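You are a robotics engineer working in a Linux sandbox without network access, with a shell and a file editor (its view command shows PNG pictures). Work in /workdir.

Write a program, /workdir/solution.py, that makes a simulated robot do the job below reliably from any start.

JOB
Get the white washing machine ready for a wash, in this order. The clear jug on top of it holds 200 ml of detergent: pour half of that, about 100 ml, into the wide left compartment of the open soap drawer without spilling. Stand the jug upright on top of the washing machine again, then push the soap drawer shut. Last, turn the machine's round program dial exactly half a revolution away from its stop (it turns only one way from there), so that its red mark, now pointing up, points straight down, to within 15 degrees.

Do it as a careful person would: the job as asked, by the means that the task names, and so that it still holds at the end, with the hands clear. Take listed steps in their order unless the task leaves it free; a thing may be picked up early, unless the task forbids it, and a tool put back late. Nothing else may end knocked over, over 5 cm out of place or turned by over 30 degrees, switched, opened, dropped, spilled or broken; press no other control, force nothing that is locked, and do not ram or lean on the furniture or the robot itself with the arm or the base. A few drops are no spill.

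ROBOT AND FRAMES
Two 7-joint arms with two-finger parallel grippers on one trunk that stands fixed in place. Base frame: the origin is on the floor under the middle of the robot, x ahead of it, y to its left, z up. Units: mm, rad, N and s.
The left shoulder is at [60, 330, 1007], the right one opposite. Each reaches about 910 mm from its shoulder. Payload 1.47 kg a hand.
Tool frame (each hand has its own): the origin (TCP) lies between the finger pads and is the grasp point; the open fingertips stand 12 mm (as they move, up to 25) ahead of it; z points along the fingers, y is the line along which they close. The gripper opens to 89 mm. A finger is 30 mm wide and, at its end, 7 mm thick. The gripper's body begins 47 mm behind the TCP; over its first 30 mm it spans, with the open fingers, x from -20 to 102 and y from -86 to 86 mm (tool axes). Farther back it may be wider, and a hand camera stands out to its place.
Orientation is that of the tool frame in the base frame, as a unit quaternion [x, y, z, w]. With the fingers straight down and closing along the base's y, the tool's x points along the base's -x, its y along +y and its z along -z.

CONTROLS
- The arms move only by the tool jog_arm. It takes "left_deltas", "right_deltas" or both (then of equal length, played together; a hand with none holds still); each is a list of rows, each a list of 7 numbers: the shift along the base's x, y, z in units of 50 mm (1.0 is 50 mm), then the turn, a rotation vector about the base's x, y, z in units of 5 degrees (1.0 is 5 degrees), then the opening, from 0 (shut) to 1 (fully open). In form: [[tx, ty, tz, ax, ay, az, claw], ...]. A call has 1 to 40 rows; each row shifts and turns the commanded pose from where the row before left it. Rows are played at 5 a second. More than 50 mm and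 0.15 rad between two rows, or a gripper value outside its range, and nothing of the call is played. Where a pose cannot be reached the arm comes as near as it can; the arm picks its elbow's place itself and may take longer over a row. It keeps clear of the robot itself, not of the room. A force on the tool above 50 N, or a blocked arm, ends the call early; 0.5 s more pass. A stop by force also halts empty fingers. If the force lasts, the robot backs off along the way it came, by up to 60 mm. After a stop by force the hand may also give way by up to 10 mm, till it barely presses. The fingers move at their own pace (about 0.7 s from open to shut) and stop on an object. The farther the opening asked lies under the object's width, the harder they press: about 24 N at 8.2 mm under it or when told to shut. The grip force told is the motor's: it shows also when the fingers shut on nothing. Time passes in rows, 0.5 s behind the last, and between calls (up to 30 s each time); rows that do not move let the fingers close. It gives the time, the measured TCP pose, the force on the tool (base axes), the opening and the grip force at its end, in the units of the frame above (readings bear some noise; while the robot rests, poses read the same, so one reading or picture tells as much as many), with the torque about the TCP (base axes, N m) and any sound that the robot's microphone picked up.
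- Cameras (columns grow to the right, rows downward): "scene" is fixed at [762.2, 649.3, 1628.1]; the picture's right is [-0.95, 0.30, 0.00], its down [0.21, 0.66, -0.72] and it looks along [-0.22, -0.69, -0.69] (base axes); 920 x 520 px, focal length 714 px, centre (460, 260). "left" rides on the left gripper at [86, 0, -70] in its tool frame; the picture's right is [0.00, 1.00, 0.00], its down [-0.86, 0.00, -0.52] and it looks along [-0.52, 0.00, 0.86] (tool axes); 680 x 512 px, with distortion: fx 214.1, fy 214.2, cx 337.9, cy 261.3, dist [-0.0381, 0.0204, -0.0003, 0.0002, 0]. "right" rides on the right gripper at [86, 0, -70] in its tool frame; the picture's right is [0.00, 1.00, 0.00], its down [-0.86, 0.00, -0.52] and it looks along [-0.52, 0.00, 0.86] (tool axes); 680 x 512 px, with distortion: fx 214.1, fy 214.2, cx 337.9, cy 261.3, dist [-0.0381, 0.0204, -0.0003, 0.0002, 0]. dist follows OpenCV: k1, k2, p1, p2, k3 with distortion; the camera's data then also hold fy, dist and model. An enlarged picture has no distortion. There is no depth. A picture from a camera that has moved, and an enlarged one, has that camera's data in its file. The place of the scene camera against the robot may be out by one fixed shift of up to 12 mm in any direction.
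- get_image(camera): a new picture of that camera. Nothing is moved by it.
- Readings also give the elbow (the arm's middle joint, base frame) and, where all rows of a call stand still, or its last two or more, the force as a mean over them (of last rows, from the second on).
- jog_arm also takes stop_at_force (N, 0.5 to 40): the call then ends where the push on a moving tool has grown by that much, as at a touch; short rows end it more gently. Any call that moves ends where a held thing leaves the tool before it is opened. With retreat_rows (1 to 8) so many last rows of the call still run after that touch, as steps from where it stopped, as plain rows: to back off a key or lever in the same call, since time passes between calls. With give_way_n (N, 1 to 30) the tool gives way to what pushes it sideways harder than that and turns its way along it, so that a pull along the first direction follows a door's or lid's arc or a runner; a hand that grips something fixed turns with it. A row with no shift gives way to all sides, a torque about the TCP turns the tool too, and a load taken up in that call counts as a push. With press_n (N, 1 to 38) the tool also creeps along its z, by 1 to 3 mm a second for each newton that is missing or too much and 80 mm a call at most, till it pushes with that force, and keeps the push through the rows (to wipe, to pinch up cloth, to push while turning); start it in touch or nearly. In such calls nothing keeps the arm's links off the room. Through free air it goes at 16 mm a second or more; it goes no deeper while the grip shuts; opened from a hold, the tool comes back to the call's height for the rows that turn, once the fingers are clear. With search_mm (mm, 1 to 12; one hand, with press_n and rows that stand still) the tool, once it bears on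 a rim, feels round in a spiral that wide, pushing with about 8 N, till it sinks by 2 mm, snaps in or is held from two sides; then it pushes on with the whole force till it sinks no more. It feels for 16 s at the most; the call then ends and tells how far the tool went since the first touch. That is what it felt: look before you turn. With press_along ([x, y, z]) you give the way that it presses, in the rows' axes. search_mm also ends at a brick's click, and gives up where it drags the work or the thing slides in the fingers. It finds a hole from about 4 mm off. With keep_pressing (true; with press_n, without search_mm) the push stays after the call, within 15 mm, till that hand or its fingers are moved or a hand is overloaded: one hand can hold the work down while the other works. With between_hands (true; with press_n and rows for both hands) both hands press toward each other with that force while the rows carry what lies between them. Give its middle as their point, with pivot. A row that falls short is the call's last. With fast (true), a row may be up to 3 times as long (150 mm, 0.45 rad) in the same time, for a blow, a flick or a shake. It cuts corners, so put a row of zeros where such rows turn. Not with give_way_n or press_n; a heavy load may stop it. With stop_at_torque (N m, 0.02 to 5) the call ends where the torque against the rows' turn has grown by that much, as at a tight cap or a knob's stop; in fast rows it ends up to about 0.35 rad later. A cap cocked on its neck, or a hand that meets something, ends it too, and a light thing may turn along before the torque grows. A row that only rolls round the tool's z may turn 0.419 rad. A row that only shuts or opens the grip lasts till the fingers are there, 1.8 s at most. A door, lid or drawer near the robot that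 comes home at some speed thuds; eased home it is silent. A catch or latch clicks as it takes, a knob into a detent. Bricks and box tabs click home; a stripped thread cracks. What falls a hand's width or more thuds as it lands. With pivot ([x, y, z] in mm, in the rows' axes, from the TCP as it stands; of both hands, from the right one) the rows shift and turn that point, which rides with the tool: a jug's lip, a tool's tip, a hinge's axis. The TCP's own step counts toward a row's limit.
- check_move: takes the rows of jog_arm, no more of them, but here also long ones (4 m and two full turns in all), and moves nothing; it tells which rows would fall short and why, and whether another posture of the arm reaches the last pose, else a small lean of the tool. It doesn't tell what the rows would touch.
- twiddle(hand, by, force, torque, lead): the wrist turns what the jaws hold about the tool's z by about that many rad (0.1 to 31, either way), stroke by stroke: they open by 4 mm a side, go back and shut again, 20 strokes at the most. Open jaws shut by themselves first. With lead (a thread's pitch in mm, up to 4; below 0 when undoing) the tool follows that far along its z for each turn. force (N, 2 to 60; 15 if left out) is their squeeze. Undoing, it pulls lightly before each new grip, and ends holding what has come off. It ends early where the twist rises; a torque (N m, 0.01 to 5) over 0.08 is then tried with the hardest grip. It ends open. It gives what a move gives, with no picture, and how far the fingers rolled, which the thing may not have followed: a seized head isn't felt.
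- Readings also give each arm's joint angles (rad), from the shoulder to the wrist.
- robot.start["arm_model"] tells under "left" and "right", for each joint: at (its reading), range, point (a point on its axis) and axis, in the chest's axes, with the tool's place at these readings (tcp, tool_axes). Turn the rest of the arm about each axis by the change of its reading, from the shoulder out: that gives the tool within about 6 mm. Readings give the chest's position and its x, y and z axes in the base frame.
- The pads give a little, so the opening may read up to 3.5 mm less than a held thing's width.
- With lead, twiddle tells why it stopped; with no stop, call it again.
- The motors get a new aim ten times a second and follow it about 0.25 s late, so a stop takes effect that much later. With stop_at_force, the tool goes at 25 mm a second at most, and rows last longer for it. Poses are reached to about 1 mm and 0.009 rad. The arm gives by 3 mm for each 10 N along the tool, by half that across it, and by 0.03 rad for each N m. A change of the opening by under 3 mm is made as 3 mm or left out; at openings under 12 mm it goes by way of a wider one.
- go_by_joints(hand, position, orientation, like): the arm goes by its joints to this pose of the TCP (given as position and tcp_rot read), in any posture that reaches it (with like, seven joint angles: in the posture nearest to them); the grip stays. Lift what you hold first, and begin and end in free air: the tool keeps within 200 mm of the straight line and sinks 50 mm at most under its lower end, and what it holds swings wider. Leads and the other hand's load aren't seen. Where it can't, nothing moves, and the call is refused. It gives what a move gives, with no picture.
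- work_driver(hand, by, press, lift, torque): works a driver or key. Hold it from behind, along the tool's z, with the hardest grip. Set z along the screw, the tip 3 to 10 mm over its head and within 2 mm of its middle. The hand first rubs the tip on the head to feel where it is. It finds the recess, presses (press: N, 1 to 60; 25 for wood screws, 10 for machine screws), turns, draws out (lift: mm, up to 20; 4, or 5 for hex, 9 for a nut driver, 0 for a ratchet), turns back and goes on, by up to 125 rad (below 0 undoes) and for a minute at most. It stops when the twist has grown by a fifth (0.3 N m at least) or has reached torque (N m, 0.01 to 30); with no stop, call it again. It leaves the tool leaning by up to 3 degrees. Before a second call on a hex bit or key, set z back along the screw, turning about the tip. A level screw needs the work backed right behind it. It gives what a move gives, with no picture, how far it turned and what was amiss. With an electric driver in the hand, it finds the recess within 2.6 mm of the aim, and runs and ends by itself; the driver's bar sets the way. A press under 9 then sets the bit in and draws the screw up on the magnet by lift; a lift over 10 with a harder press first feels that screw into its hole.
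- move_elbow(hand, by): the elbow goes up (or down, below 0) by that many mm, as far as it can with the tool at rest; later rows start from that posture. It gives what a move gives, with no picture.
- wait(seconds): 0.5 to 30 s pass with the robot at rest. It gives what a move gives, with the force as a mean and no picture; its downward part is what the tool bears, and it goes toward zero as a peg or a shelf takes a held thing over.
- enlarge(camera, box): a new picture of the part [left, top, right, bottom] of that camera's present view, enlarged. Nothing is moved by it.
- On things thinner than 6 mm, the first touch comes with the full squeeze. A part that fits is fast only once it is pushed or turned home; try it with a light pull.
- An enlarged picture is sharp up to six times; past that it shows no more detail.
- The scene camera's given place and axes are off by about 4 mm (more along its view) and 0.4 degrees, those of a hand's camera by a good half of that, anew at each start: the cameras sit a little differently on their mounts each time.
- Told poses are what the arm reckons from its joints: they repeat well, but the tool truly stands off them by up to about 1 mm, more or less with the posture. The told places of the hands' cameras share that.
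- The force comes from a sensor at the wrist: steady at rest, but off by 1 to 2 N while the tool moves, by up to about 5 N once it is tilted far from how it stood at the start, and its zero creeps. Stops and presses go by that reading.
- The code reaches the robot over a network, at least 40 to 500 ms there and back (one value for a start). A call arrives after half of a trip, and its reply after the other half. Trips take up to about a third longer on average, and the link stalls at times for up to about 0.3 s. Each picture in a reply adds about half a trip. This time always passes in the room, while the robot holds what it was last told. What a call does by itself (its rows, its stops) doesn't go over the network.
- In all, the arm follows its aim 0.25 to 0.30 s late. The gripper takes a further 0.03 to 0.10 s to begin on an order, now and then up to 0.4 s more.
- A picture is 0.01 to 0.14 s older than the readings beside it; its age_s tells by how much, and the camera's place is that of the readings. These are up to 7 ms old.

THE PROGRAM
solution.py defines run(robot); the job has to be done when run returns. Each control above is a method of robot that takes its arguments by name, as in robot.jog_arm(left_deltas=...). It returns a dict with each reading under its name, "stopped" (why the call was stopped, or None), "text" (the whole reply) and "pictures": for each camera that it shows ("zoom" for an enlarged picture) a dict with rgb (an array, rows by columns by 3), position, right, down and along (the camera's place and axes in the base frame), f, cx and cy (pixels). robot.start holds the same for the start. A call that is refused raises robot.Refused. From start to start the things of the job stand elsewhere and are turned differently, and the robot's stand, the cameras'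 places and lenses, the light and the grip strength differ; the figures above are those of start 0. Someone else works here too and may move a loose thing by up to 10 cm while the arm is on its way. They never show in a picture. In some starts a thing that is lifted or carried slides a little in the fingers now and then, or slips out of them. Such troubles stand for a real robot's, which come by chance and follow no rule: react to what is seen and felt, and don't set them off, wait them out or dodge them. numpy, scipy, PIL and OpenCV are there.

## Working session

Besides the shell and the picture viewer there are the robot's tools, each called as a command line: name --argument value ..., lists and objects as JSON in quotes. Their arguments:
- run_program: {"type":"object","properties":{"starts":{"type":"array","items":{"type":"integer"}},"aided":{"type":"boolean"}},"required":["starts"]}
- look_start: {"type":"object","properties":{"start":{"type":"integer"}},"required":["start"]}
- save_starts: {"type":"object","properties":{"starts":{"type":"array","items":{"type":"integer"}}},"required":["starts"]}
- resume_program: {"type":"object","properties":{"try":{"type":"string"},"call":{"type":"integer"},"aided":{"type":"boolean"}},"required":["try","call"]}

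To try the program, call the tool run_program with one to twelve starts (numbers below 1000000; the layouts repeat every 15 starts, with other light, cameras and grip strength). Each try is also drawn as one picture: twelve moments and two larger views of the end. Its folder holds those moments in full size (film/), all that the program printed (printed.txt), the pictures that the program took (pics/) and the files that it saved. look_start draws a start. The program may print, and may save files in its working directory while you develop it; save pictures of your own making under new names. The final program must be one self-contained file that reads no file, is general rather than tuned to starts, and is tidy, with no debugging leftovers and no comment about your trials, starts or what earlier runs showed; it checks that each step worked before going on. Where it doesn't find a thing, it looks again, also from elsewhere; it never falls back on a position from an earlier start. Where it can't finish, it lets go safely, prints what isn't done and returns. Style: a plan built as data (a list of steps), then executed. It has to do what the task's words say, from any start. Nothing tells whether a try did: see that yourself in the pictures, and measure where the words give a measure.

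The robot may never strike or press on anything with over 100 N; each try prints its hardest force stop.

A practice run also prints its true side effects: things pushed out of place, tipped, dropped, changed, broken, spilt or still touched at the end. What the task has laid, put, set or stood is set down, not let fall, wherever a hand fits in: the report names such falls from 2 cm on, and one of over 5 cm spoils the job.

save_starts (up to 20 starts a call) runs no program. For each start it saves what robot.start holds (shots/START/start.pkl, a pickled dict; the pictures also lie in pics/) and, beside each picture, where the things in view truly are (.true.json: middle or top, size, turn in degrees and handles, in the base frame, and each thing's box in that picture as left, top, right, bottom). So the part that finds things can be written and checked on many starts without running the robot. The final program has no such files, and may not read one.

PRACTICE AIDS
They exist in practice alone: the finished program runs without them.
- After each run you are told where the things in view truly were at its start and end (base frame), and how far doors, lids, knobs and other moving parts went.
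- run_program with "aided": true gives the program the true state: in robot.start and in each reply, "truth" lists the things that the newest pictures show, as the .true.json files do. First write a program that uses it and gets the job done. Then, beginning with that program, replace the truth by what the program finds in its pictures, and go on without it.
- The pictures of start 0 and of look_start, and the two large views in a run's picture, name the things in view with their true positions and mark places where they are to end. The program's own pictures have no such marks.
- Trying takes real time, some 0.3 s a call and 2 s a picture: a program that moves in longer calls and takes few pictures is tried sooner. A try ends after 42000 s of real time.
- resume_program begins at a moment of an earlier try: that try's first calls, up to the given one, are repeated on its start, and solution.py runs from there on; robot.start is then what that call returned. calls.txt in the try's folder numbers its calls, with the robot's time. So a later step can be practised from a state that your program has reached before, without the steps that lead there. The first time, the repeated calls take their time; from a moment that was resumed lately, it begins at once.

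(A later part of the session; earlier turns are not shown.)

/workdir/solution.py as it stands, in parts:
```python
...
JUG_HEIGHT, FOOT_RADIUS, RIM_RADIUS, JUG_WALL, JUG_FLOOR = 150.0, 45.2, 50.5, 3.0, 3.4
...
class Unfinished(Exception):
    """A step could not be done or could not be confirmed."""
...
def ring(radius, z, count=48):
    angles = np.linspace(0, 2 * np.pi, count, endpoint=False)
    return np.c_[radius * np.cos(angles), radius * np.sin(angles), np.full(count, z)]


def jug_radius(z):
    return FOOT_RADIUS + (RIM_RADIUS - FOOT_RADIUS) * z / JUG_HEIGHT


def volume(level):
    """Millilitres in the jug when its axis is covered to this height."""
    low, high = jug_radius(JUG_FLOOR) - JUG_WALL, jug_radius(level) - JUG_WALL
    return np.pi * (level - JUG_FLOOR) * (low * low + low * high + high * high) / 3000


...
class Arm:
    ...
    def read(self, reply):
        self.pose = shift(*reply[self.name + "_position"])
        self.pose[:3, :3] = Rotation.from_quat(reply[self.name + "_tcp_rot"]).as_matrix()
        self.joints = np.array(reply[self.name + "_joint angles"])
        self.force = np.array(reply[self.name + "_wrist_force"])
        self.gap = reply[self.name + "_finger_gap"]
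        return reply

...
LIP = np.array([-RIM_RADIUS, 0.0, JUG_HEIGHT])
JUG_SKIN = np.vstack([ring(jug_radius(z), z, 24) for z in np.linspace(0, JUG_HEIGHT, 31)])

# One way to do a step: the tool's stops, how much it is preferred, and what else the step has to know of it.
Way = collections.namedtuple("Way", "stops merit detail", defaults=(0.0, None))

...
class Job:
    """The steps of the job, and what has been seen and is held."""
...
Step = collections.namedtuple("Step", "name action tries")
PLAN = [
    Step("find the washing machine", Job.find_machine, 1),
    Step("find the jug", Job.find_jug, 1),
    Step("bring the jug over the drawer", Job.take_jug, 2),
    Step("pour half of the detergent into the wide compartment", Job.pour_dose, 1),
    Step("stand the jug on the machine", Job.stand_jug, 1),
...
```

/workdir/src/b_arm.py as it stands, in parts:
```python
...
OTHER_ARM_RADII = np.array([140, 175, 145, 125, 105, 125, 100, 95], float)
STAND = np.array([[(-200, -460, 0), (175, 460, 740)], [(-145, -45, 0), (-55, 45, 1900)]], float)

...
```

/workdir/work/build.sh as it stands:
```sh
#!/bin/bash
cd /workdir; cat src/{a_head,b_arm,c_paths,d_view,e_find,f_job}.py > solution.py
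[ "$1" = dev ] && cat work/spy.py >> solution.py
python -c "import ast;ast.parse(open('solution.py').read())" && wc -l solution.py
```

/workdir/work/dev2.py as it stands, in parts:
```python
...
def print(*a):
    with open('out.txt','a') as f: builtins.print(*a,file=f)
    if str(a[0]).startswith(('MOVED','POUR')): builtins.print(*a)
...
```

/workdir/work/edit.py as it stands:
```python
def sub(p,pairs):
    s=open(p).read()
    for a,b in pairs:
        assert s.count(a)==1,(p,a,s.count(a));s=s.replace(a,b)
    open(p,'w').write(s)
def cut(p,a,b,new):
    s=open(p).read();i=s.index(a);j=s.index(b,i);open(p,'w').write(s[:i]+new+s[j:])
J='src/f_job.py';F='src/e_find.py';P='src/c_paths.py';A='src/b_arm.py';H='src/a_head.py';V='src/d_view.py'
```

```bash
cd /workdir; for s in 16 19 30; do grep -v "swing\|begin  (.*None\]" runs/026_start$s/out.txt | cut -c1-130; echo; done; work/build.sh dev
cat > work/faultB.py <<'E'
# dev: no pour; drawer fails once half way; dial tried the wrong way first
import inspect as _i
_src=open(__file__).read() if False else None
def _dosed(job): job.dosed=True
_seen=seen_slide;_n=[0]
def seen_slide(v,m):
    r=_seen(v,m);_n[0]+=1
    return 50 if _n[0]<=2 else r
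_tw=Job.twist_dial;_k=[0]
def _twist(self,arm,dial,first,last):
    _k[0]+=1
    if _k[0]==1:
        _tw(self,arm,dial,last,first);raise Unfinished('injected')
    _tw(self,arm,dial,first,last)
Job.twist_dial=_twist
PLAN[2:5]=[Step('dosed',_dosed,1)]
E
cat work/faultB.py >> solution.py
```

```text
  4 t4 spot_drawer  [ 447.42 -101.98   -1.06] 
  5 t4 fit_machine  ([ 608.97 -101.     -0.54  161.  ], 0.82, 0.61) 
  6 t4 fit_machine  ([ 614.37 -100.33   -0.06  160.  ], 0.82, 0.81) 
 12 t11 spot_jug  [744.34  26.63 850.  ] 
 13 t11 fit_jug  [741.4  32.9] ml 199 q0.60 yaw 134.0 h0.84 
 14 t11 fit_jug  [745.5  28.6] ml 203 q0.66 yaw 135.0 h0.72 
 15 t11 fit_jug  [744.9  29.4] ml 210 q0.69 yaw 133.0 h0.63 
 15 t11 see_jug  [743.4  30.8 850. ] yaw 134.0 tilt 0.0 
 22 t32 begin  (right, way -0.30 [180]) 
 24 t34 refit_jug  ([782.7 -52.9 850. ] yaw 145.2 tilt 0.0, 0.12) 
 24 t34 still_there  False 
 25 t37 take_hold  False 
 33 t50 spot_jug  [750.34  26.6  850.  ] 
 34 t50 fit_jug  [741.5  30.8] ml 200 q0.67 yaw 134.0 h0.86 
 35 t50 fit_jug  [745.2  29.2] ml 202 q0.70 yaw 135.0 h0.72 
 36 t50 fit_jug  [744.9  29.4] ml 209 q0.69 yaw 133.0 h0.67 
 36 t50 see_jug  [743.3  30.  850. ] yaw 134.0 tilt 0.0 
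 43 t67 begin  (left, way -0.18 [90]) 
 45 t69 refit_jug  ([749.3  31.5 850. ] yaw 134.7 tilt 0.0, 0.66) 
 45 t69 still_there  True 
 47 t72 refit_jug  ([749.   31.3 850. ] yaw 134.7 tilt 0.0, 0.63) 
 47 t72 still_there  True 
 49 t74 refit_jug  ([749.   31.4 850. ] yaw 134.5 tilt 0.0, 0.64) 
 49 t74 still_there  True 
 51 t79 take_hold  True 
 56 t97 fit_jug_in_hand  ([745.7  33.8 879. ] yaw 134.0 tilt 1.2, 0.46) 
 56 t97 follow_slide  False 
   >> 58 jog_arm ['set_down'] stopped in row 15 (left hand): the force on the tool changed by as much as was asked; the commanded 
    set down at [-0.3   0.13  0.46] grip [90.8  3.6 96.6] yaw -100.0 tilt 114.0
END t 121.0 calls 66

  4 t4 spot_drawer  [ 349.65 -150.87   -1.55] 
  5 t4 fit_machine  ([ 513.57 -152.3    -0.76  160.  ], 0.74, 0.72) 
  6 t4 fit_machine  ([ 519.98 -151.61   -1.11  164.  ], 0.61, 0.77) 
 12 t11 spot_jug  [614.46 -49.53 850.  ] 
 13 t11 fit_jug  [603.  -43.5] ml 201 q0.72 yaw 44.0 h0.61 
 14 t11 fit_jug  [607.8 -49. ] ml 201 q0.65 yaw 42.0 h0.55 
 15 t11 fit_jug  [602.2 -46.7] ml 200 q0.61 yaw 43.0 h0.64 
 15 t11 see_jug  [605.4 -46.3 850. ] yaw 42.0 tilt 0.0 
 25 t37 begin  (left, way -0.35 [115]) 
 27 t38 refit_jug  ([ 619.6 -146.7  850. ] yaw 54.2 tilt 0.0, 0.15) 
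 27 t38 still_there  False 
 28 t42 take_hold  False 
 36 t53 spot_jug  [626.46 -49.73 850.  ] 
 37 t53 fit_jug  [603.9 -44.2] ml 198 q0.79 yaw 42.0 h0.56 
 38 t53 fit_jug  [606.7 -47.4] ml 201 q0.72 yaw 42.0 h0.66 
 39 t53 fit_jug  [602.2 -46.5] ml 200 q0.57 yaw 43.0 h0.63 
 39 t53 see_jug  [605.3 -45.8 850. ] yaw 42.0 tilt 0.0 
 46 t69 begin  (left, way -0.34 [145]) 
 48 t72 refit_jug  ([609.  -44.2 850. ] yaw 43.4 tilt 0.0, 0.70) 
 48 t72 still_there  True 
 50 t75 refit_jug  ([608.9 -43.4 850. ] yaw 43.8 tilt 0.0, 0.69) 
 50 t75 still_there  True 
 52 t77 refit_jug  ([608.7 -43.7 850. ] yaw 43.9 tilt 0.0, 0.67) 
 52 t77 still_there  True 
 54 t81 take_hold  True 
 59 t102 fit_jug_in_hand  ([612.7 -40.5 872.3] yaw 41.4 tilt 2.4, 0.49) 
 59 t102 follow_slide  False 
   >> 61 jog_arm ['set_down'] stopped in row 13 (left hand): the force on the tool changed by as much as was asked; the commanded 
    set down at [-0.81 -0.48  2.32] grip [90.8  3.6 96.6] yaw -100.0 tilt 114.0
END t 124.5 calls 69

  4 t4 spot_drawer  [ 451.87 -150.89   -0.9 ] 
  5 t4 fit_machine  ([ 617.66 -150.06   -0.77  164.  ], 0.79, 0.60) 
  6 t4 fit_machine  ([ 618.38 -148.08    0.39  161.  ], 0.73, 0.80) 
 12 t9 spot_jug  [858.54   8.13 850.  ] 
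 13 t9 fit_jug  [834.2  13.2] ml 201 q0.58 yaw -178.0 h0.79 
 14 t9 fit_jug  [833.1   7.6] ml 200 q0.53 yaw -177.0 h0.71 
 15 t9 fit_jug  [836.1   7.5] ml 200 q0.66 yaw -179.0 h0.77 
 15 t9 see_jug  [833.6  10.4 850. ] yaw -178.0 tilt 0.0 
 22 t30 begin  (left, way -0.31 [180]) 
 24 t32 refit_jug  ([871.6 -55.6 850. ] yaw -169.2 tilt 0.0, 0.11) 
 24 t32 still_there  False 
 25 t35 take_hold  False 
 33 t49 spot_jug  [864.54   8.11 850.  ] 
 34 t49 fit_jug  [834.4  12.1] ml 200 q0.65 yaw -178.0 h0.78 
 35 t49 fit_jug  [833.1   7.9] ml 200 q0.64 yaw -178.0 h0.62 
 36 t49 fit_jug  [838.6   3.1] ml 208 q0.61 yaw -177.0 h0.77 
 36 t49 see_jug  [833.7  10.  850. ] yaw -178.0 tilt 0.0 
 43 t66 begin  (right, way -0.31 [180]) 
 45 t69 refit_jug  ([839.1   7.4 850. ] yaw -176.2 tilt 0.0, 0.53) 
 45 t69 still_there  True 
 47 t72 refit_jug  ([838.7   7.8 850. ] yaw -175.9 tilt 0.0, 0.53) 
 47 t72 still_there  True 
 49 t74 refit_jug  ([838.9   8.  850. ] yaw -176.1 tilt 0.0, 0.56) 
 49 t74 still_there  True 
 51 t79 take_hold  True 
 56 t100 fit_jug_in_hand  ([836.9   3.6 870.8] yaw -176.3 tilt 2.3, 0.41) 
 56 t100 follow_slide  False 
   >> 58 jog_arm ['set_down'] stopped in row 11 (right hand): the force on the tool changed by as much as was asked; the commanded
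    set down at [-0.45 -0.16  7.08] grip [90.8  3.6 96.6] yaw -100.0 tilt 114.0
END t 123.2 calls 66

1440 solution.py
```

run_program --starts '[17,20]'

```text
start 17: the program ran to its end; ended at 203 s after 98 calls; force stops 0; side effects: none; picture: runs/027_start17/film.png
truly, at the start (base frame, mm): water jug middle [758.0, 55.0, 925.0], turned 113.0 degrees; washing machine soap drawer middle [487.0, 85.0, 770.0], slid to 160.0 (shut 0.0, open 200.0); washing machine top top [845.0, -100.0, 850.0], turned -90.0 degrees; washing machine program dial middle [556.0, -95.0, 776.0], turned to 0.0 degrees (shut 0.0, open 315.0); washing machine power button middle [564.0, -250.0, 760.0], slid to -0.0 (shut 0.0, open 2.0)
truly, at the end (base frame, mm): water jug middle [758.0, 55.0, 925.0], turned 113.0 degrees; washing machine soap drawer middle [647.0, 85.0, 770.0], slid to -0.0 (shut 0.0, open 200.0); washing machine top top [845.0, -100.0, 850.0], turned -90.0 degrees; washing machine program dial middle [556.0, -95.0, 776.0], turned to 179.3 degrees (shut 0.0, open 315.0)
truly, parts that move: washing machine soap drawer slides from 0 (shut) to 200 (open) mm: 160 at the start, -0 to 160 on the way, -0 at the end; washing machine program dial turns from 0 (shut) to 315 (open) degrees: 0 at the start, 0 to 179.3 on the way, 179.3 at the end; washing machine power button slides from 0 (shut) to 2 (open) mm: -0 at the start, -0 to -0 on the way, -0 at the end; towel warmer button slides from 0 (shut) to 3 (open) mm: -0 at the start, -0 to -0 on the way, -0 at the end; washing machine door turns from 0 (shut) to 130 (open) degrees: 0 at the start, 0 to 0 on the way, 0 at the end; small spray bottle trigger turns from 0 (shut) to 20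 (open) degrees: -0 at the start, -0 to -0 on the way, -0 at the end; washing machine start button slides from 0 (shut) to 2 (open) mm: -0 at the start, -0 to -0 on the way, -0 at the end
Could not shut the soap drawer: the drawer did not go home.
Could not turn the dial half a revolution: injected.
The washing machine is ready.

start 20: the program ran to its end; ended at 198 s after 98 calls; force stops 0; side effects: none; picture: runs/027_start20/film.png
truly, at the start (base frame, mm): water jug middle [645.0, -111.0, 925.0], turned 148.0 degrees; washing machine soap drawer middle [487.0, 36.0, 770.0], slid to 160.0 (shut 0.0, open 200.0); washing machine top top [845.0, -150.0, 850.0], turned -90.0 degrees; washing machine program dial middle [556.0, -145.0, 776.0], turned to 0.0 degrees (shut 0.0, open 315.0)
truly, at the end (base frame, mm): water jug middle [645.0, -111.0, 925.0], turned 148.0 degrees; washing machine soap drawer middle [647.0, 36.0, 770.0], slid to -0.0 (shut 0.0, open 200.0); washing machine top top [845.0, -150.0, 850.0], turned -90.0 degrees; washing machine program dial middle [556.0, -145.0, 776.0], turned to 179.7 degrees (shut 0.0, open 315.0)
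truly, parts that move: washing machine soap drawer slides from 0 (shut) to 200 (open) mm: 160 at the start, -0 to 160 on the way, -0 at the end; washing machine program dial turns from 0 (shut) to 315 (open) degrees: 0 at the start, 0 to 179.7 on the way, 179.7 at the end; washing machine power button slides from 0 (shut) to 2 (open) mm: -0 at the start, -0 to -0 on the way, -0 at the end; towel warmer button slides from 0 (shut) to 3 (open) mm: -0 at the start, -0 to -0 on the way, -0 at the end; washing machine door turns from 0 (shut) to 130 (open) degrees: 0 at the start, 0 to 0 on the way, 0 at the end; small spray bottle trigger turns from 0 (shut) to 20 (open) degrees: -0 at the start, -0 to -0 on the way, -0 at the end; washing machine start button slides from 0 (shut) to 2 (open) mm: -0 at the start, -0 to -0 on the way, -0 at the end
Could not shut the soap drawer: the drawer did not go home.
Could not turn the dial half a revolution: injected.
The washing machine is ready.
```

```bash
cd /workdir; cat > /tmp/e.py <<'E'
exec(open('/workdir/work/edit.py').read())
import re
s=open(F).read();s=re.sub(r'\bcarry\(','apply_each(',s);open(F,'w').write(s)
sub(P,[("JUG_SKIN = np.vstack([ring(jug_radius(z), z, 24) for z in np.linspace(0, JUG_HEIGHT, 31)])\n","")])
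sub(H,[("def volume(level):","JUG_SKIN = np.vstack([ring(jug_radius(z), z, 24) for z in np.linspace(0, JUG_HEIGHT, 31)])\n\n\ndef volume(level):")])
E
python /tmp/e.py; work/build.sh; awk 'length>120{print FILENAME": "FNR": "length}' solution.py; python -m pyflakes solution.py 2>&1 | head; grep -n "#" solution.py; python - <<'E'
import ast,re
s=open('/workdir/solution.py').read();t=ast.parse(s)
names=[n.name for n in ast.walk(t) if isinstance(n,(ast.FunctionDef,ast.ClassDef))]+[x.id for n in t.body if isinstance(n,ast.Assign) for x in ast.walk(n.targets[0]) if isinstance(x,ast.Name)]
print('unused',[n for n in names if len(re.findall(r'\b'+n+r'\b',s))<2])
print([w for w in ('open(','truth','pickle','imwrite','sleep') if w in s])
E
```

```text
1381 solution.py
python3.13: No module named pyflakes
17:# The job.
21:# The make of the washing machine, in its own frame; the drawer's x counts from its panel's face.
29:# The make of the jug, in its own frame.
45:# ---------------------------------------------------------------------------------- geometry
143:# -------------------------------------------------------------------------------------- arms
145:# Spheres (x, y, z, radius) round the hand in the tool frame, and the robot's own stand.
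149:# The berth that is given to the other arm, from its shoulder to its hand.
346:# ------------------------------------------------------------------------------------- paths
353:# One way to do a step: the tool's stops, how much it is preferred, and what else the step has to know of it.
506:# ----------------------------------------------------------------------------------- cameras
593:# ----------------------------------------------------------------------------------- finding
596:# The detergent's edge pieces: round its surface, the far and the near part of that, along its floor and its flanks.
920:# ---------------------------------------------------------------------------------------- job
922:# Places to look over the machine from: x, y to the arm's side, z, heading toward the middle, pitch.
925:# The level of 200 ml in the jug, and how far the jug sags in the fingers.
927:# What the jug keeps when tipped this far and rocked, and how much more runs out for each further degree.
929:# The first pour aims so far short of the dose; a dose that lacks less than the second figure is enough.
944:    # Getting about
992:    # Finding
1036:    # The jug
1245:    # The machine's front
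1337:    # Working through the plan
unused []
[]
```

```bash
cd /workdir; sed -i 's/^# Spheres (x, y, z, radius) round the hand in the tool frame, and the robot.s own stand\.$/# Spheres (x, y, z, radius) round the hand in the tool frame./; s/^STAND = np/# Boxes round the robot'"'"'s own stand.\nSTAND = np/' src/b_arm.py; work/build.sh; sed -n 143,154p solution.py; tail -5 solution.py; md5sum solution.py
```

```text
1382 solution.py
# -------------------------------------------------------------------------------------- arms

# Spheres (x, y, z, radius) round the hand in the tool frame.
HAND_SPHERES = np.array([(0, 0, -247, 56), (0, 0, -200, 50), (0, 0, -160, 52), (0, 0, -115, 52),
                         (0, 0, -85, 45), (0, 45, -60, 22), (0, -45, -60, 22), (86, 0, -75, 28),
                         (60, 0, -110, 20), (-40, 0, -96, 26)], float)
# The berth that is given to the other arm, from its shoulder to its hand.
OTHER_ARM_RADII = np.array([140, 175, 145, 125, 105, 125, 100, 95], float)
# Boxes round the robot's own stand.
STAND = np.array([[(-200, -460, 0), (175, 460, 740)], [(-145, -45, 0), (-55, 45, 1900)]], float)


    for index, step in enumerate(PLAN):
        if not job.attempt(step):
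            print("Not done: " + "; ".join(later.name for later in PLAN[index:]) + ".")
            return
    print("The washing machine is ready.")
cfd4d99e2df5e4e30d0bb86756fd7e92  solution.py
```

run_program --starts '[48,49,50,52,57,58,59,60,61,68,70,71]'

```text
start 48: the program ran to its end; ended at 341 s after 153 calls; force stops 0; side effects: none; picture: runs/028_start48/film.png
truly, at the start (base frame, mm): water jug middle [708.0, -63.0, 925.0], turned 4.0 degrees; washing machine soap drawer middle [537.0, 85.0, 770.0], slid to 160.0 (shut 0.0, open 200.0); washing machine top top [895.0, -100.0, 850.0], turned -90.0 degrees; washing machine program dial middle [606.0, -95.0, 776.0], turned to 0.0 degrees (shut 0.0, open 315.0); washing machine power button middle [614.0, -250.0, 760.0], slid to -0.0 (shut 0.0, open 2.0)
truly, at the end (base frame, mm): water jug middle [700.0, -40.0, 925.0], turned 95.0 degrees; washing machine soap drawer middle [697.0, 85.0, 770.0], slid to -0.0 (shut 0.0, open 200.0); washing machine top top [895.0, -100.0, 850.0], turned -90.0 degrees; washing machine program dial middle [606.0, -95.0, 776.0], turned to 179.7 degrees (shut 0.0, open 315.0)
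truly, parts that move: washing machine soap drawer slides from 0 (shut) to 200 (open) mm: 160 at the start, -0 to 160 on the way, -0 at the end; washing machine program dial turns from 0 (shut) to 315 (open) degrees: 0 at the start, 0 to 179.7 on the way, 179.7 at the end; washing machine power button slides from 0 (shut) to 2 (open) mm: -0 at the start, -0 to -0 on the way, -0 at the end; small spray bottle trigger turns from 0 (shut) to 20 (open) degrees: -0 at the start, -0 to -0 on the way, -0 at the end; washing machine start button slides from 0 (shut) to 2 (open) mm: -0 at the start, -0 to -0 on the way, -0 at the end; towel warmer button slides from 0 (shut) to 3 (open) mm: -0 at the start, -0 to -0 on the way, -0 at the end; washing machine door turns from 0 (shut) to 130 (open) degrees: 0 at the start, 0 to 0 on the way, 0 at the end
About 99 ml of 203 ml were poured.
The washing machine is ready.

start 49: the program ran to its end; ended at 335 s after 139 calls; force stops 0; side effects: none; picture: runs/028_start49/film.png
truly, at the start (base frame, mm): water jug middle [626.0, -30.0, 925.0], turned 42.0 degrees; washing machine soap drawer middle [437.0, 35.0, 770.0], slid to 160.0 (shut 0.0, open 200.0); washing machine top top [795.0, -150.0, 850.0], turned -90.0 degrees; washing machine program dial middle [506.0, -145.0, 776.0], turned to 0.0 degrees (shut 0.0, open 315.0)
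truly, at the end (base frame, mm): water jug middle [626.0, -33.0, 925.0], turned 42.0 degrees; washing machine soap drawer middle [597.0, 35.0, 770.0], slid to -0.0 (shut 0.0, open 200.0); washing machine top top [795.0, -150.0, 850.0], turned -90.0 degrees; washing machine program dial middle [506.0, -145.0, 776.0], turned to 179.6 degrees (shut 0.0, open 315.0)
truly, parts that move: washing machine soap drawer slides from 0 (shut) to 200 (open) mm: 160 at the start, -0 to 160 on the way, -0 at the end; washing machine program dial turns from 0 (shut) to 315 (open) degrees: 0 at the start, 0 to 179.6 on the way, 179.6 at the end; towel warmer button slides from 0 (shut) to 3 (open) mm: -0 at the start, -0 to -0 on the way, -0 at the end; small spray bottle trigger turns from 0 (shut) to 20 (open) degrees: -0 at the start, -0 to -0 on the way, -0 at the end; towel warmer lid turns from 0 (shut) to 95 (open) degrees: -0 at the start, -0 to -0 on the way, -0 at the end; washing machine power button slides from 0 (shut) to 2 (open) mm: -0 at the start, -0 to -0 on the way, -0 at the end; washing machine start button slides from 0 (shut) to 2 (open) mm: -0 at the start, -0 to -0 on the way, -0 at the end; bath counter top right drawer slides from 0 (shut) to 376 (open) mm: 0 at the start, 0 to 0 on the way, 0 at the end
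About 98 ml of 199 ml were poured.
The washing machine is ready.

start 50: the program ran to its end; ended at 279 s after 125 calls; force stops 0; side effects: none; picture: runs/028_start50/film.png
truly, at the start (base frame, mm): water jug middle [645.0, -111.0, 925.0], turned 148.0 degrees; washing machine soap drawer middle [487.0, 35.0, 770.0], slid to 160.0 (shut 0.0, open 200.0); washing machine top top [845.0, -150.0, 850.0], turned -90.0 degrees; washing machine program dial middle [556.0, -145.0, 776.0], turned to 0.0 degrees (shut 0.0, open 315.0); washing machine power button middle [564.0, -300.0, 760.0], slid to -0.0 (shut 0.0, open 2.0)
truly, at the end (base frame, mm): water jug middle [643.0, -112.0, 925.0], turned 149.0 degrees; washing machine soap drawer middle [647.0, 35.0, 770.0], slid to -0.0 (shut 0.0, open 200.0); washing machine top top [845.0, -150.0, 850.0], turned -90.0 degrees; washing machine program dial middle [556.0, -145.0, 776.0], turned to 179.4 degrees (shut 0.0, open 315.0)
truly, parts that move: washing machine soap drawer slides from 0 (shut) to 200 (open) mm: 160 at the start, -0 to 160 on the way, -0 at the end; washing machine program dial turns from 0 (shut) to 315 (open) degrees: 0 at the start, 0 to 179.4 on the way, 179.4 at the end; washing machine power button slides from 0 (shut) to 2 (open) mm: -0 at the start, -0 to -0 on the way, -0 at the end; small spray bottle trigger turns from 0 (shut) to 20 (open) degrees: -0 at the start, -0 to -0 on the way, -0 at the end; washing machine start button slides from 0 (shut) to 2 (open) mm: -0 at the start, -0 to -0 on the way, -0 at the end; towel warmer button slides from 0 (shut) to 3 (open) mm: -0 at the start, -0 to -0 on the way, -0 at the end; washing machine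 door turns from 0 (shut) to 130 (open) degrees: 0 at the start, 0 to 0 on the way, 0 at the end
About 121 ml of 202 ml were poured.
The washing machine is ready.

start 52: the program ran to its end; ended at 237 s after 113 calls; force stops 0; side effects: none; picture: runs/028_start52/film.png
truly, at the start (base frame, mm): water jug middle [637.0, 29.0, 925.0], turned 139.0 degrees; washing machine soap drawer middle [487.0, 85.0, 770.0], slid to 160.0 (shut 0.0, open 200.0); washing machine top top [845.0, -100.0, 850.0], turned -90.0 degrees; washing machine program dial middle [556.0, -95.0, 776.0], turned to 0.0 degrees (shut 0.0, open 315.0)
truly, at the end (base frame, mm): water jug middle [633.0, 33.0, 925.0], turned 139.0 degrees; washing machine soap drawer middle [647.0, 85.0, 770.0], slid to -0.0 (shut 0.0, open 200.0); washing machine top top [845.0, -100.0, 850.0], turned -90.0 degrees; washing machine program dial middle [556.0, -95.0, 776.0], turned to 179.6 degrees (shut 0.0, open 315.0)
truly, parts that move: washing machine soap drawer slides from 0 (shut) to 200 (open) mm: 160 at the start, -0 to 160 on the way, -0 at the end; washing machine program dial turns from 0 (shut) to 315 (open) degrees: 0 at the start, 0 to 179.6 on the way, 179.6 at the end; small spray bottle trigger turns from 0 (shut) to 20 (open) degrees: -0 at the start, -0 to -0 on the way, -0 at the end; washing machine power button slides from 0 (shut) to 2 (open) mm: -0 at the start, -0 to -0 on the way, -0 at the end; towel warmer button slides from 0 (shut) to 3 (open) mm: -0 at the start, -0 to -0 on the way, -0 at the end; washing machine start button slides from 0 (shut) to 2 (open) mm: -0 at the start, -0 to -0 on the way, -0 at the end; washing machine door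 turns from 0 (shut) to 130 (open) degrees: 0 at the start, 0 to 0 on the way, 0 at the end
About 119 ml of 200 ml were poured.
The washing machine is ready.

start 57: the program ran to its end; ended at 290 s after 125 calls; force stops 0; side effects: none; picture: runs/028_start57/film.png
truly, at the start (base frame, mm): water jug middle [762.0, 48.0, 925.0], turned -72.0 degrees; washing machine soap drawer middle [487.0, 85.0, 770.0], slid to 160.0 (shut 0.0, open 200.0); washing machine top top [845.0, -100.0, 850.0], turned -90.0 degrees; washing machine program dial middle [556.0, -95.0, 776.0], turned to 0.0 degrees (shut 0.0, open 315.0); washing machine power button middle [564.0, -250.0, 760.0], slid to -0.0 (shut 0.0, open 2.0)
truly, at the end (base frame, mm): water jug middle [761.0, 49.0, 925.0], turned -72.0 degrees; washing machine soap drawer middle [647.0, 85.0, 770.0], slid to -0.0 (shut 0.0, open 200.0); washing machine top top [845.0, -100.0, 850.0], turned -90.0 degrees; washing machine program dial middle [556.0, -95.0, 776.0], turned to 179.8 degrees (shut 0.0, open 315.0)
truly, parts that move: washing machine soap drawer slides from 0 (shut) to 200 (open) mm: 160 at the start, -0 to 160 on the way, -0 at the end; washing machine program dial turns from 0 (shut) to 315 (open) degrees: 0 at the start, 0 to 179.8 on the way, 179.8 at the end; washing machine power button slides from 0 (shut) to 2 (open) mm: -0 at the start, -0 to -0 on the way, -0 at the end; small spray bottle trigger turns from 0 (shut) to 20 (open) degrees: -0 at the start, -0 to -0 on the way, -0 at the end; washing machine start button slides from 0 (shut) to 2 (open) mm: -0 at the start, -0 to -0 on the way, -0 at the end; towel warmer button slides from 0 (shut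) to 3 (open) mm: -0 at the start, -0 to -0 on the way, -0 at the end; washing machine door turns from 0 (shut) to 130 (open) degrees: 0 at the start, 0 to 0 on the way, 0 at the end
About 97 ml of 203 ml were poured.
The washing machine is ready.

start 58: the program ran to its end; ended at 345 s after 153 calls; force stops 0; side effects: none; picture: runs/028_start58/film.png
truly, at the start (base frame, mm): water jug middle [687.0, 57.0, 925.0], turned -23.0 degrees; washing machine soap drawer middle [487.0, 85.0, 770.0], slid to 160.0 (shut 0.0, open 200.0); washing machine top top [845.0, -100.0, 850.0], turned -90.0 degrees; washing machine program dial middle [556.0, -95.0, 776.0], turned to 0.0 degrees (shut 0.0, open 315.0); washing machine power button middle [564.0, -250.0, 760.0], slid to -0.0 (shut 0.0, open 2.0); washing machine start button middle [564.0, -355.0, 760.0], slid to -0.0 (shut 0.0, open 2.0)
truly, at the end (base frame, mm): water jug middle [670.0, 45.0, 925.0], turned -95.0 degrees; washing machine soap drawer middle [647.0, 85.0, 770.0], slid to -0.0 (shut 0.0, open 200.0); washing machine top top [845.0, -100.0, 850.0], turned -90.0 degrees; washing machine program dial middle [556.0, -95.0, 776.0], turned to 179.5 degrees (shut 0.0, open 315.0)
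truly, parts that move: washing machine soap drawer slides from 0 (shut) to 200 (open) mm: 160 at the start, -0 to 160 on the way, -0 at the end; washing machine program dial turns from 0 (shut) to 315 (open) degrees: 0 at the start, 0 to 179.5 on the way, 179.5 at the end; washing machine power button slides from 0 (shut) to 2 (open) mm: -0 at the start, -0 to -0 on the way, -0 at the end; washing machine start button slides from 0 (shut) to 2 (open) mm: -0 at the start, -0 to -0 on the way, -0 at the end; small spray bottle trigger turns from 0 (shut) to 20 (open) degrees: -0 at the start, -0 to -0 on the way, -0 at the end; towel warmer button slides from 0 (shut) to 3 (open) mm: -0 at the start, -0 to -0 on the way, -0 at the end; towel warmer lid turns from 0 (shut) to 95 (open) degrees: -0 at the start, -0 to -0 on the way, -0 at the end; washing machine door turns from 0 (shut) to 130 (open) degrees: 0 at the start, 0 to 0 on the way, 0 at the end
About 101 ml of 200 ml were poured.
The washing machine is ready.

start 59: the program ran to its end; ended at 340 s after 135 calls; force stops 0; side effects: none; picture: runs/028_start59/film.png
truly, at the start (base frame, mm): water jug middle [673.0, 104.0, 925.0], turned 129.0 degrees; washing machine soap drawer middle [437.0, 135.0, 770.0], slid to 160.0 (shut 0.0, open 200.0); washing machine top top [795.0, -50.0, 850.0], turned -90.0 degrees; washing machine program dial middle [506.0, -45.0, 776.0], turned to 0.0 degrees (shut 0.0, open 315.0); towel warmer button middle [682.0, 400.0, 868.0], slid to -0.0 (shut 0.0, open 3.0)
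truly, at the end (base frame, mm): water jug middle [676.0, 105.0, 925.0], turned 129.0 degrees; washing machine soap drawer middle [597.0, 135.0, 770.0], slid to -0.0 (shut 0.0, open 200.0); washing machine top top [795.0, -50.0, 850.0], turned -90.0 degrees; washing machine program dial middle [506.0, -45.0, 776.0], turned to 179.9 degrees (shut 0.0, open 315.0)
truly, parts that move: washing machine soap drawer slides from 0 (shut) to 200 (open) mm: 160 at the start, -0 to 160 on the way, -0 at the end; washing machine program dial turns from 0 (shut) to 315 (open) degrees: 0 at the start, 0 to 179.9 on the way, 179.9 at the end; towel warmer button slides from 0 (shut) to 3 (open) mm: -0 at the start, -0 to -0 on the way, -0 at the end; small spray bottle trigger turns from 0 (shut) to 20 (open) degrees: -0 at the start, -0 to -0 on the way, -0 at the end; washing machine power button slides from 0 (shut) to 2 (open) mm: -0 at the start, -0 to -0 on the way, -0 at the end; towel warmer lid turns from 0 (shut) to 95 (open) degrees: -0 at the start, -0 to -0 on the way, -0 at the end; washing machine start button slides from 0 (shut) to 2 (open) mm: -0 at the start, -0 to -0 on the way, -0 at the end; washing machine door turns from 0 (shut) to 130 (open) degrees: 0 at the start, 0 to 0 on the way, 0 at the end
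About 109 ml of 200 ml were poured.
The washing machine is ready.

start 60: the program ran to its end; ended at 317 s after 135 calls; force stops 0; side effects: none; picture: runs/028_start60/film.png
truly, at the start (base frame, mm): water jug middle [816.0, 8.0, 925.0], turned -177.0 degrees; washing machine soap drawer middle [537.0, 35.0, 770.0], slid to 160.0 (shut 0.0, open 200.0); washing machine top top [895.0, -150.0, 850.0], turned -90.0 degrees; washing machine program dial middle [606.0, -145.0, 776.0], turned to 0.0 degrees (shut 0.0, open 315.0)
truly, at the end (base frame, mm): water jug middle [812.0, 8.0, 925.0], turned -178.0 degrees; washing machine soap drawer middle [697.0, 35.0, 770.0], slid to -0.0 (shut 0.0, open 200.0); washing machine top top [895.0, -150.0, 850.0], turned -90.0 degrees; washing machine program dial middle [606.0, -145.0, 776.0], turned to 179.5 degrees (shut 0.0, open 315.0)
truly, parts that move: washing machine soap drawer slides from 0 (shut) to 200 (open) mm: 160 at the start, -0 to 160 on the way, -0 at the end; washing machine program dial turns from 0 (shut) to 315 (open) degrees: 0 at the start, 0 to 179.5 on the way, 179.5 at the end; small spray bottle trigger turns from 0 (shut) to 20 (open) degrees: -0 at the start, -0 to -0 on the way, -0 at the end; washing machine power button slides from 0 (shut) to 2 (open) mm: -0 at the start, -0 to -0 on the way, -0 at the end; towel warmer button slides from 0 (shut) to 3 (open) mm: -0 at the start, -0 to -0 on the way, -0 at the end; washing machine start button slides from 0 (shut) to 2 (open) mm: -0 at the start, -0 to -0 on the way, -0 at the end; towel warmer lid turns from 0 (shut) to 95 (open) degrees: -0 at the start, -0 to -0 on the way, -0 at the end;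 washing machine door turns from 0 (shut) to 130 (open) degrees: 0 at the start, 0 to 0 on the way, 0 at the end
About 98 ml of 202 ml were poured.
The washing machine is ready.

start 61: the program ran to its end; ended at 376 s after 144 calls; force stops 0; side effects: none; picture: runs/028_start61/film.png
truly, at the start (base frame, mm): water jug middle [735.0, 48.0, 925.0], turned 133.0 degrees; washing machine soap drawer middle [537.0, 85.0, 770.0], slid to 160.0 (shut 0.0, open 200.0); washing machine top top [895.0, -100.0, 850.0], turned -90.0 degrees; washing machine program dial middle [606.0, -95.0, 776.0], turned to 0.0 degrees (shut 0.0, open 315.0)
truly, at the end (base frame, mm): water jug middle [733.0, 49.0, 925.0], turned 134.0 degrees; washing machine soap drawer middle [697.0, 85.0, 770.0], slid to -0.0 (shut 0.0, open 200.0); washing machine top top [895.0, -100.0, 850.0], turned -90.0 degrees; washing machine program dial middle [606.0, -95.0, 776.0], turned to 179.4 degrees (shut 0.0, open 315.0)
truly, parts that move: washing machine soap drawer slides from 0 (shut) to 200 (open) mm: 160 at the start, -0 to 160 on the way, -0 at the end; washing machine program dial turns from 0 (shut) to 315 (open) degrees: 0 at the start, 0 to 179.4 on the way, 179.4 at the end; small spray bottle trigger turns from 0 (shut) to 20 (open) degrees: -0 at the start, -0 to -0 on the way, -0 at the end; towel warmer button slides from 0 (shut) to 3 (open) mm: -0 at the start, -0 to -0 on the way, -0 at the end; washing machine power button slides from 0 (shut) to 2 (open) mm: -0 at the start, -0 to -0 on the way, -0 at the end; towel warmer lid turns from 0 (shut) to 95 (open) degrees: -0 at the start, -0 to -0 on the way, -0 at the end; washing machine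 start button slides from 0 (shut) to 2 (open) mm: -0 at the start, -0 to -0 on the way, -0 at the end; washing machine door turns from 0 (shut) to 130 (open) degrees: 0 at the start, 0 to 0 on the way, 0 at the end
About 98 ml of 203 ml were poured.
The washing machine is ready.

start 68: the program ran to its end; ended at 305 s after 135 calls; force stops 0; side effects: none; picture: runs/028_start68/film.png
truly, at the start (base frame, mm): water jug middle [783.0, 21.0, 925.0], turned -86.0 degrees; washing machine soap drawer middle [487.0, 85.0, 770.0], slid to 160.0 (shut 0.0, open 200.0); washing machine top top [845.0, -100.0, 850.0], turned -90.0 degrees; washing machine program dial middle [556.0, -95.0, 776.0], turned to 0.0 degrees (shut 0.0, open 315.0)
truly, at the end (base frame, mm): water jug middle [783.0, 18.0, 925.0], turned -86.0 degrees; washing machine soap drawer middle [647.0, 85.0, 770.0], slid to -0.0 (shut 0.0, open 200.0); washing machine top top [845.0, -100.0, 850.0], turned -90.0 degrees; washing machine program dial middle [556.0, -95.0, 776.0], turned to 179.5 degrees (shut 0.0, open 315.0)
truly, parts that move: washing machine soap drawer slides from 0 (shut) to 200 (open) mm: 160 at the start, -0 to 160 on the way, -0 at the end; washing machine program dial turns from 0 (shut) to 315 (open) degrees: 0 at the start, 0 to 179.5 on the way, 179.5 at the end; washing machine power button slides from 0 (shut) to 2 (open) mm: -0 at the start, -0 to -0 on the way, -0 at the end; small spray bottle trigger turns from 0 (shut) to 20 (open) degrees: -0 at the start, -0 to -0 on the way, -0 at the end; washing machine start button slides from 0 (shut) to 2 (open) mm: -0 at the start, -0 to -0 on the way, -0 at the end; towel warmer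 button slides from 0 (shut) to 3 (open) mm: -0 at the start, -0 to -0 on the way, -0 at the end; washing machine door turns from 0 (shut) to 130 (open) degrees: 0 at the start, 0 to 0 on the way, 0 at the end
About 98 ml of 201 ml were poured.
The washing machine is ready.

start 70: the program ran to its end; ended at 309 s after 125 calls; force stops 0; side effects: none; picture: runs/028_start70/film.png
truly, at the start (base frame, mm): water jug middle [813.0, -48.0, 925.0], turned 82.0 degrees; washing machine soap drawer middle [537.0, 35.0, 770.0], slid to 160.0 (shut 0.0, open 200.0); washing machine top top [895.0, -150.0, 850.0], turned -90.0 degrees; washing machine program dial middle [606.0, -145.0, 776.0], turned to 0.0 degrees (shut 0.0, open 315.0); washing machine power button middle [614.0, -300.0, 760.0], slid to -0.0 (shut 0.0, open 2.0); washing machine start button middle [614.0, -405.0, 760.0], slid to -0.0 (shut 0.0, open 2.0)
truly, at the end (base frame, mm): water jug middle [813.0, -47.0, 925.0], turned 83.0 degrees; washing machine soap drawer middle [697.0, 35.0, 770.0], slid to 0.0 (shut 0.0, open 200.0); washing machine top top [895.0, -150.0, 850.0], turned -90.0 degrees; washing machine program dial middle [606.0, -145.0, 776.0], turned to 179.4 degrees (shut 0.0, open 315.0)
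truly, parts that move: washing machine soap drawer slides from 0 (shut) to 200 (open) mm: 160 at the start, -0 to 160 on the way, 0 at the end; washing machine program dial turns from 0 (shut) to 315 (open) degrees: 0 at the start, 0 to 179.4 on the way, 179.4 at the end; washing machine power button slides from 0 (shut) to 2 (open) mm: -0 at the start, -0 to -0 on the way, -0 at the end; washing machine start button slides from 0 (shut) to 2 (open) mm: -0 at the start, -0 to -0 on the way, -0 at the end; small spray bottle trigger turns from 0 (shut) to 20 (open) degrees: -0 at the start, -0 to -0 on the way, -0 at the end; towel warmer button slides from 0 (shut) to 3 (open) mm: -0 at the start, -0 to -0 on the way, -0 at the end; towel warmer lid turns from 0 (shut) to 95 (open) degrees: -0 at the start, -0 to -0 on the way, -0 at the end; washing machine door turns from 0 (shut) to 130 (open) degrees: 0 at the start, 0 to 0 on the way, 0 at the end
About 104 ml of 200 ml were poured.
The washing machine is ready.

start 71: the program ran to its end; ended at 280 s after 125 calls; force stops 0; side effects: none; picture: runs/028_start71/film.png
truly, at the start (base frame, mm): water jug middle [733.0, 54.0, 925.0], turned 85.0 degrees; washing machine soap drawer middle [487.0, 136.0, 770.0], slid to 160.0 (shut 0.0, open 200.0); washing machine top top [845.0, -50.0, 850.0], turned -90.0 degrees; washing machine program dial middle [556.0, -45.0, 776.0], turned to 0.0 degrees (shut 0.0, open 315.0); washing machine power button middle [564.0, -200.0, 760.0], slid to -0.0 (shut 0.0, open 2.0); washing machine start button middle [564.0, -305.0, 760.0], slid to -0.0 (shut 0.0, open 2.0)
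truly, at the end (base frame, mm): water jug middle [735.0, 55.0, 925.0], turned 86.0 degrees; washing machine soap drawer middle [647.0, 136.0, 770.0], slid to -0.0 (shut 0.0, open 200.0); washing machine top top [845.0, -50.0, 850.0], turned -90.0 degrees; washing machine program dial middle [556.0, -45.0, 776.0], turned to 179.8 degrees (shut 0.0, open 315.0)
truly, parts that move: washing machine soap drawer slides from 0 (shut) to 200 (open) mm: 160 at the start, -0 to 160 on the way, -0 at the end; washing machine program dial turns from 0 (shut) to 315 (open) degrees: 0 at the start, 0 to 179.8 on the way, 179.8 at the end; washing machine power button slides from 0 (shut) to 2 (open) mm: -0 at the start, -0 to -0 on the way, -0 at the end; washing machine start button slides from 0 (shut) to 2 (open) mm: -0 at the start, -0 to -0 on the way, -0 at the end; small spray bottle trigger turns from 0 (shut) to 20 (open) degrees: -0 at the start, -0 to -0 on the way, -0 at the end; towel warmer button slides from 0 (shut) to 3 (open) mm: -0 at the start, -0 to -0 on the way, -0 at the end; towel warmer lid turns from 0 (shut) to 95 (open) degrees: -0 at the start, -0 to -0 on the way, -0 at the end; washing machine door turns from 0 (shut) to 130 (open) degrees: 0 at the start, 0 to 0 on the way, 0 at the end
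About 103 ml of 200 ml were poured.
The washing machine is ready.
```

```bash
cd /workdir; cp solution.py work/final_028.py; ls runs/028_start50/pics | tr '\n' ' '; echo; cat runs/028_start50/pics/$(ls runs/028_start50/pics | grep json | tail -1); echo; awk '{printf "%s:%s:%s ", $1,$2,substr($4,1,4)}' runs/028_start50/calls.txt; echo; echo;  awk '{printf "%s:%s:%s ", $1,$2,substr($4,1,4)}' runs/028_start52/calls.txt; echo; ls runs/028_start52/pics | grep png | tr '\n' ' '
```

```text
000_left.json 000_left.png 000_right.json 000_right.png 000_scene.json 000_scene.png 003_left.json 003_left.png 004_right.json 004_right.png 005_zoom.json 005_zoom.png 007_zoom.json 007_zoom.png 012_left.json 012_left.png 013_right.json 013_right.png 014_zoom.json 014_zoom.png 015_zoom.json 015_zoom.png 016_zoom.json 016_zoom.png 023_scene.json 023_scene.png 028_zoom.json 028_zoom.png 030_zoom.json 030_zoom.png 033_zoom.json 033_zoom.png 038_zoom.json 038_zoom.png 043_zoom.json 043_zoom.png 046_zoom.json 046_zoom.png 049_zoom.json 049_zoom.png 061_zoom.json 061_zoom.png 066_zoom.json 066_zoom.png 069_zoom.json 069_zoom.png 072_zoom.json 072_zoom.png 083_zoom.json 083_zoom.png 088_zoom.json 088_zoom.png 090_zoom.json 090_zoom.png 093_zoom.json 093_zoom.png 100_zoom.json 100_zoom.png 110_zoom.json 110_zoom.png 117_zoom.json 117_zoom.png 125_zoom.json 125_zoom.png 138_zoom.json 138_zoom.png 149_zoom.json 149_zoom.png 
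{"position": [472.4, -145.3, 861.7], "right": [-0.0056, -1.0, 0.0032], "down": [-0.5217, 0.0003, -0.8532], "along": [0.8532, -0.0064, -0.5217], "f": 663.9, "cx": 352.4, "cy": 129.6, "age_s": 0.024}
1:1.7:jog_ 2:3.3:jog_ 3:3.5:get_ 4:3.7:get_ 5:6.4:enla 6:6.8:enla 7:7.1:chec 8:8.0:jog_ 9:8.1:chec 10:9.0:jog_ 11:9.1:get_ 12:9.3:get_ 13:9.7:enla 14:10.2:enla 15:10.8:enla 16:16.0:go_b 17:16.1:chec 18:20.9:go_b 19:21.0:chec 20:21.2:get_ 21:28.1:go_b 22:28.4:chec 23:29.6:jog_ 24:29.8:enla 25:32.1:jog_ 26:32.2:enla 27:33.9:jog_ 28:34.0:enla 29:36.4:jog_ 30:38.5:jog_ 31:44.4:jog_ 32:44.5:enla 33:50.3:go_b 34:50.7:chec 35:53.4:jog_ 36:53.5:enla 37:56.2:jog_ 38:58.9:enla 39:68.5:jog_ 40:68.6:enla 41:75.7:jog_ 42:77.8:jog_ 43:81.4:wait 44:83.2:jog_ 45:86.9:wait 46:95.6:jog_ 47:97.3:jog_ 48:97.5:enla 49:102.8:go_b 50:102.9:chec 51:105.7:jog_ 52:105.8:enla 53:108.6:jog_ 54:112.0:enla 55:122.1:jog_ 56:122.2:enla 57:130.0:jog_ 58:131.8:jog_ 59:135.6:wait 60:137.5:jog_ 61:141.2:wait 62:149.9:jog_ 63:151.8:jog_ 64:151.9:enla 65:156.6:go_b 66:156.8:chec 67:159.6:jog_ 68:159.7:enla 69:162.5:jog_ 70:165.6:enla 71:173.1:jog_ 72:173.2:enla 73:176.7:jog_ 74:179.7:jog_ 75:181.6:jog_ 76:184.1:jog_ 77:185.3:jog_ 78:185.5:enla 79:187.2:jog_ 80:187.4:chec 81:191.5:jog_ 82:196.1:go_b 83:196.2:chec 84:199.2:go_b 85:199.4:chec 86:201.2:jog_ 87:201.3:enla 88:202.9:jog_ 89:210.6:jog_ 90:214.1:jog_ 91:215.6:jog_ 92:217.2:jog_ 93:217.3:enla 94:219.4:jog_ 95:219.5:chec 96:224.2:jog_ 97:229.1:go_b 98:229.4:chec 99:231.7:jog_ 100:231.8:enla 101:234.6:jog_ 102:235.5:jog_ 103:237.6:jog_ 104:238.5:jog_ 105:240.3:jog_ 106:242.2:jog_ 107:244.2:jog_ 108:246.1:jog_ 109:248.8:jog_ 110:252.0:jog_ 111:252.2:enla 112:253.3:jog_ 113:255.2:jog_ 114:256.1:jog_ 115:258.0:jog_ 116:259.8:jog_ 117:261.7:jog_ 118:263.6:jog_ 119:265.9:jog_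 120:269.1:jog_ 121:269.3:enla 122:271.4:jog_ 123:273.9:jog_ 124:274.1:chec 125:279.1:jog_ 

1:1.6:jog_ 2:3.4:jog_ 3:3.5:get_ 4:3.6:get_ 5:6.2:enla 6:6.5:enla 7:6.8:chec 8:7.6:jog_ 9:7.7:chec 10:8.5:jog_ 11:8.6:get_ 12:8.8:get_ 13:9.1:enla 14:9.6:enla 15:10.0:enla 16:15.2:go_b 17:15.3:chec 18:20.1:go_b 19:20.2:chec 20:20.3:get_ 21:26.0:go_b 22:26.2:chec 23:27.2:jog_ 24:27.3:enla 25:29.8:jog_ 26:29.9:enla 27:31.5:jog_ 28:31.6:enla 29:34.1:jog_ 30:36.1:jog_ 31:41.2:jog_ 32:41.2:enla 33:47.0:go_b 34:47.1:chec 35:51.5:jog_ 36:51.6:enla 37:56.0:jog_ 38:58.9:enla 39:68.3:jog_ 40:68.4:enla 41:78.0:jog_ 42:78.1:enla 43:87.5:jog_ 44:87.6:enla 45:94.4:jog_ 46:96.0:jog_ 47:99.6:wait 48:101.2:jog_ 49:104.8:wait 50:113.4:jog_ 51:115.1:jog_ 52:115.2:enla 53:119.3:go_b 54:119.4:chec 55:123.0:jog_ 56:123.1:enla 57:127.0:jog_ 58:129.7:enla 59:135.8:jog_ 60:135.9:enla 61:138.6:jog_ 62:141.6:jog_ 63:143.4:jog_ 64:145.8:jog_ 65:147.1:jog_ 66:147.2:enla 67:148.6:jog_ 68:151.6:go_b 69:151.7:chec 70:151.8:chec 71:156.3:jog_ 72:161.1:go_b 73:161.2:chec 74:163.2:jog_ 75:163.3:enla 76:164.8:jog_ 77:172.2:jog_ 78:176.1:jog_ 79:177.5:jog_ 80:178.9:jog_ 81:179.0:enla 82:181.2:jog_ 83:185.6:go_b 84:185.7:chec 85:189.9:go_b 86:190.2:chec 87:192.4:jog_ 88:192.5:enla 89:195.3:jog_ 90:196.2:jog_ 91:198.2:jog_ 92:199.0:jog_ 93:200.8:jog_ 94:202.6:jog_ 95:204.5:jog_ 96:206.3:jog_ 97:208.9:jog_ 98:212.2:jog_ 99:212.2:enla 100:213.3:jog_ 101:215.1:jog_ 102:215.9:jog_ 103:217.8:jog_ 104:219.6:jog_ 105:221.4:jog_ 106:223.2:jog_ 107:225.0:jog_ 108:228.2:jog_ 109:228.3:enla 110:230.5:jog_ 111:232.7:jog_ 112:232.8:chec 113:237.4:jog_ 
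000_left.png 000_right.png 000_scene.png 003_left.png 004_right.png 005_zoom.png 007_zoom.png 012_left.png 013_right.png 014_zoom.png 015_zoom.png 016_zoom.png 023_scene.png 028_zoom.png 030_zoom.png 033_zoom.png 038_zoom.png 043_zoom.png 046_zoom.png 049_zoom.png 052_zoom.png 055_zoom.png 066_zoom.png 071_zoom.png 074_zoom.png 077_zoom.png 084_zoom.png 095_zoom.png 102_zoom.png 110_zoom.png 123_zoom.png 134_zoom.png 
```

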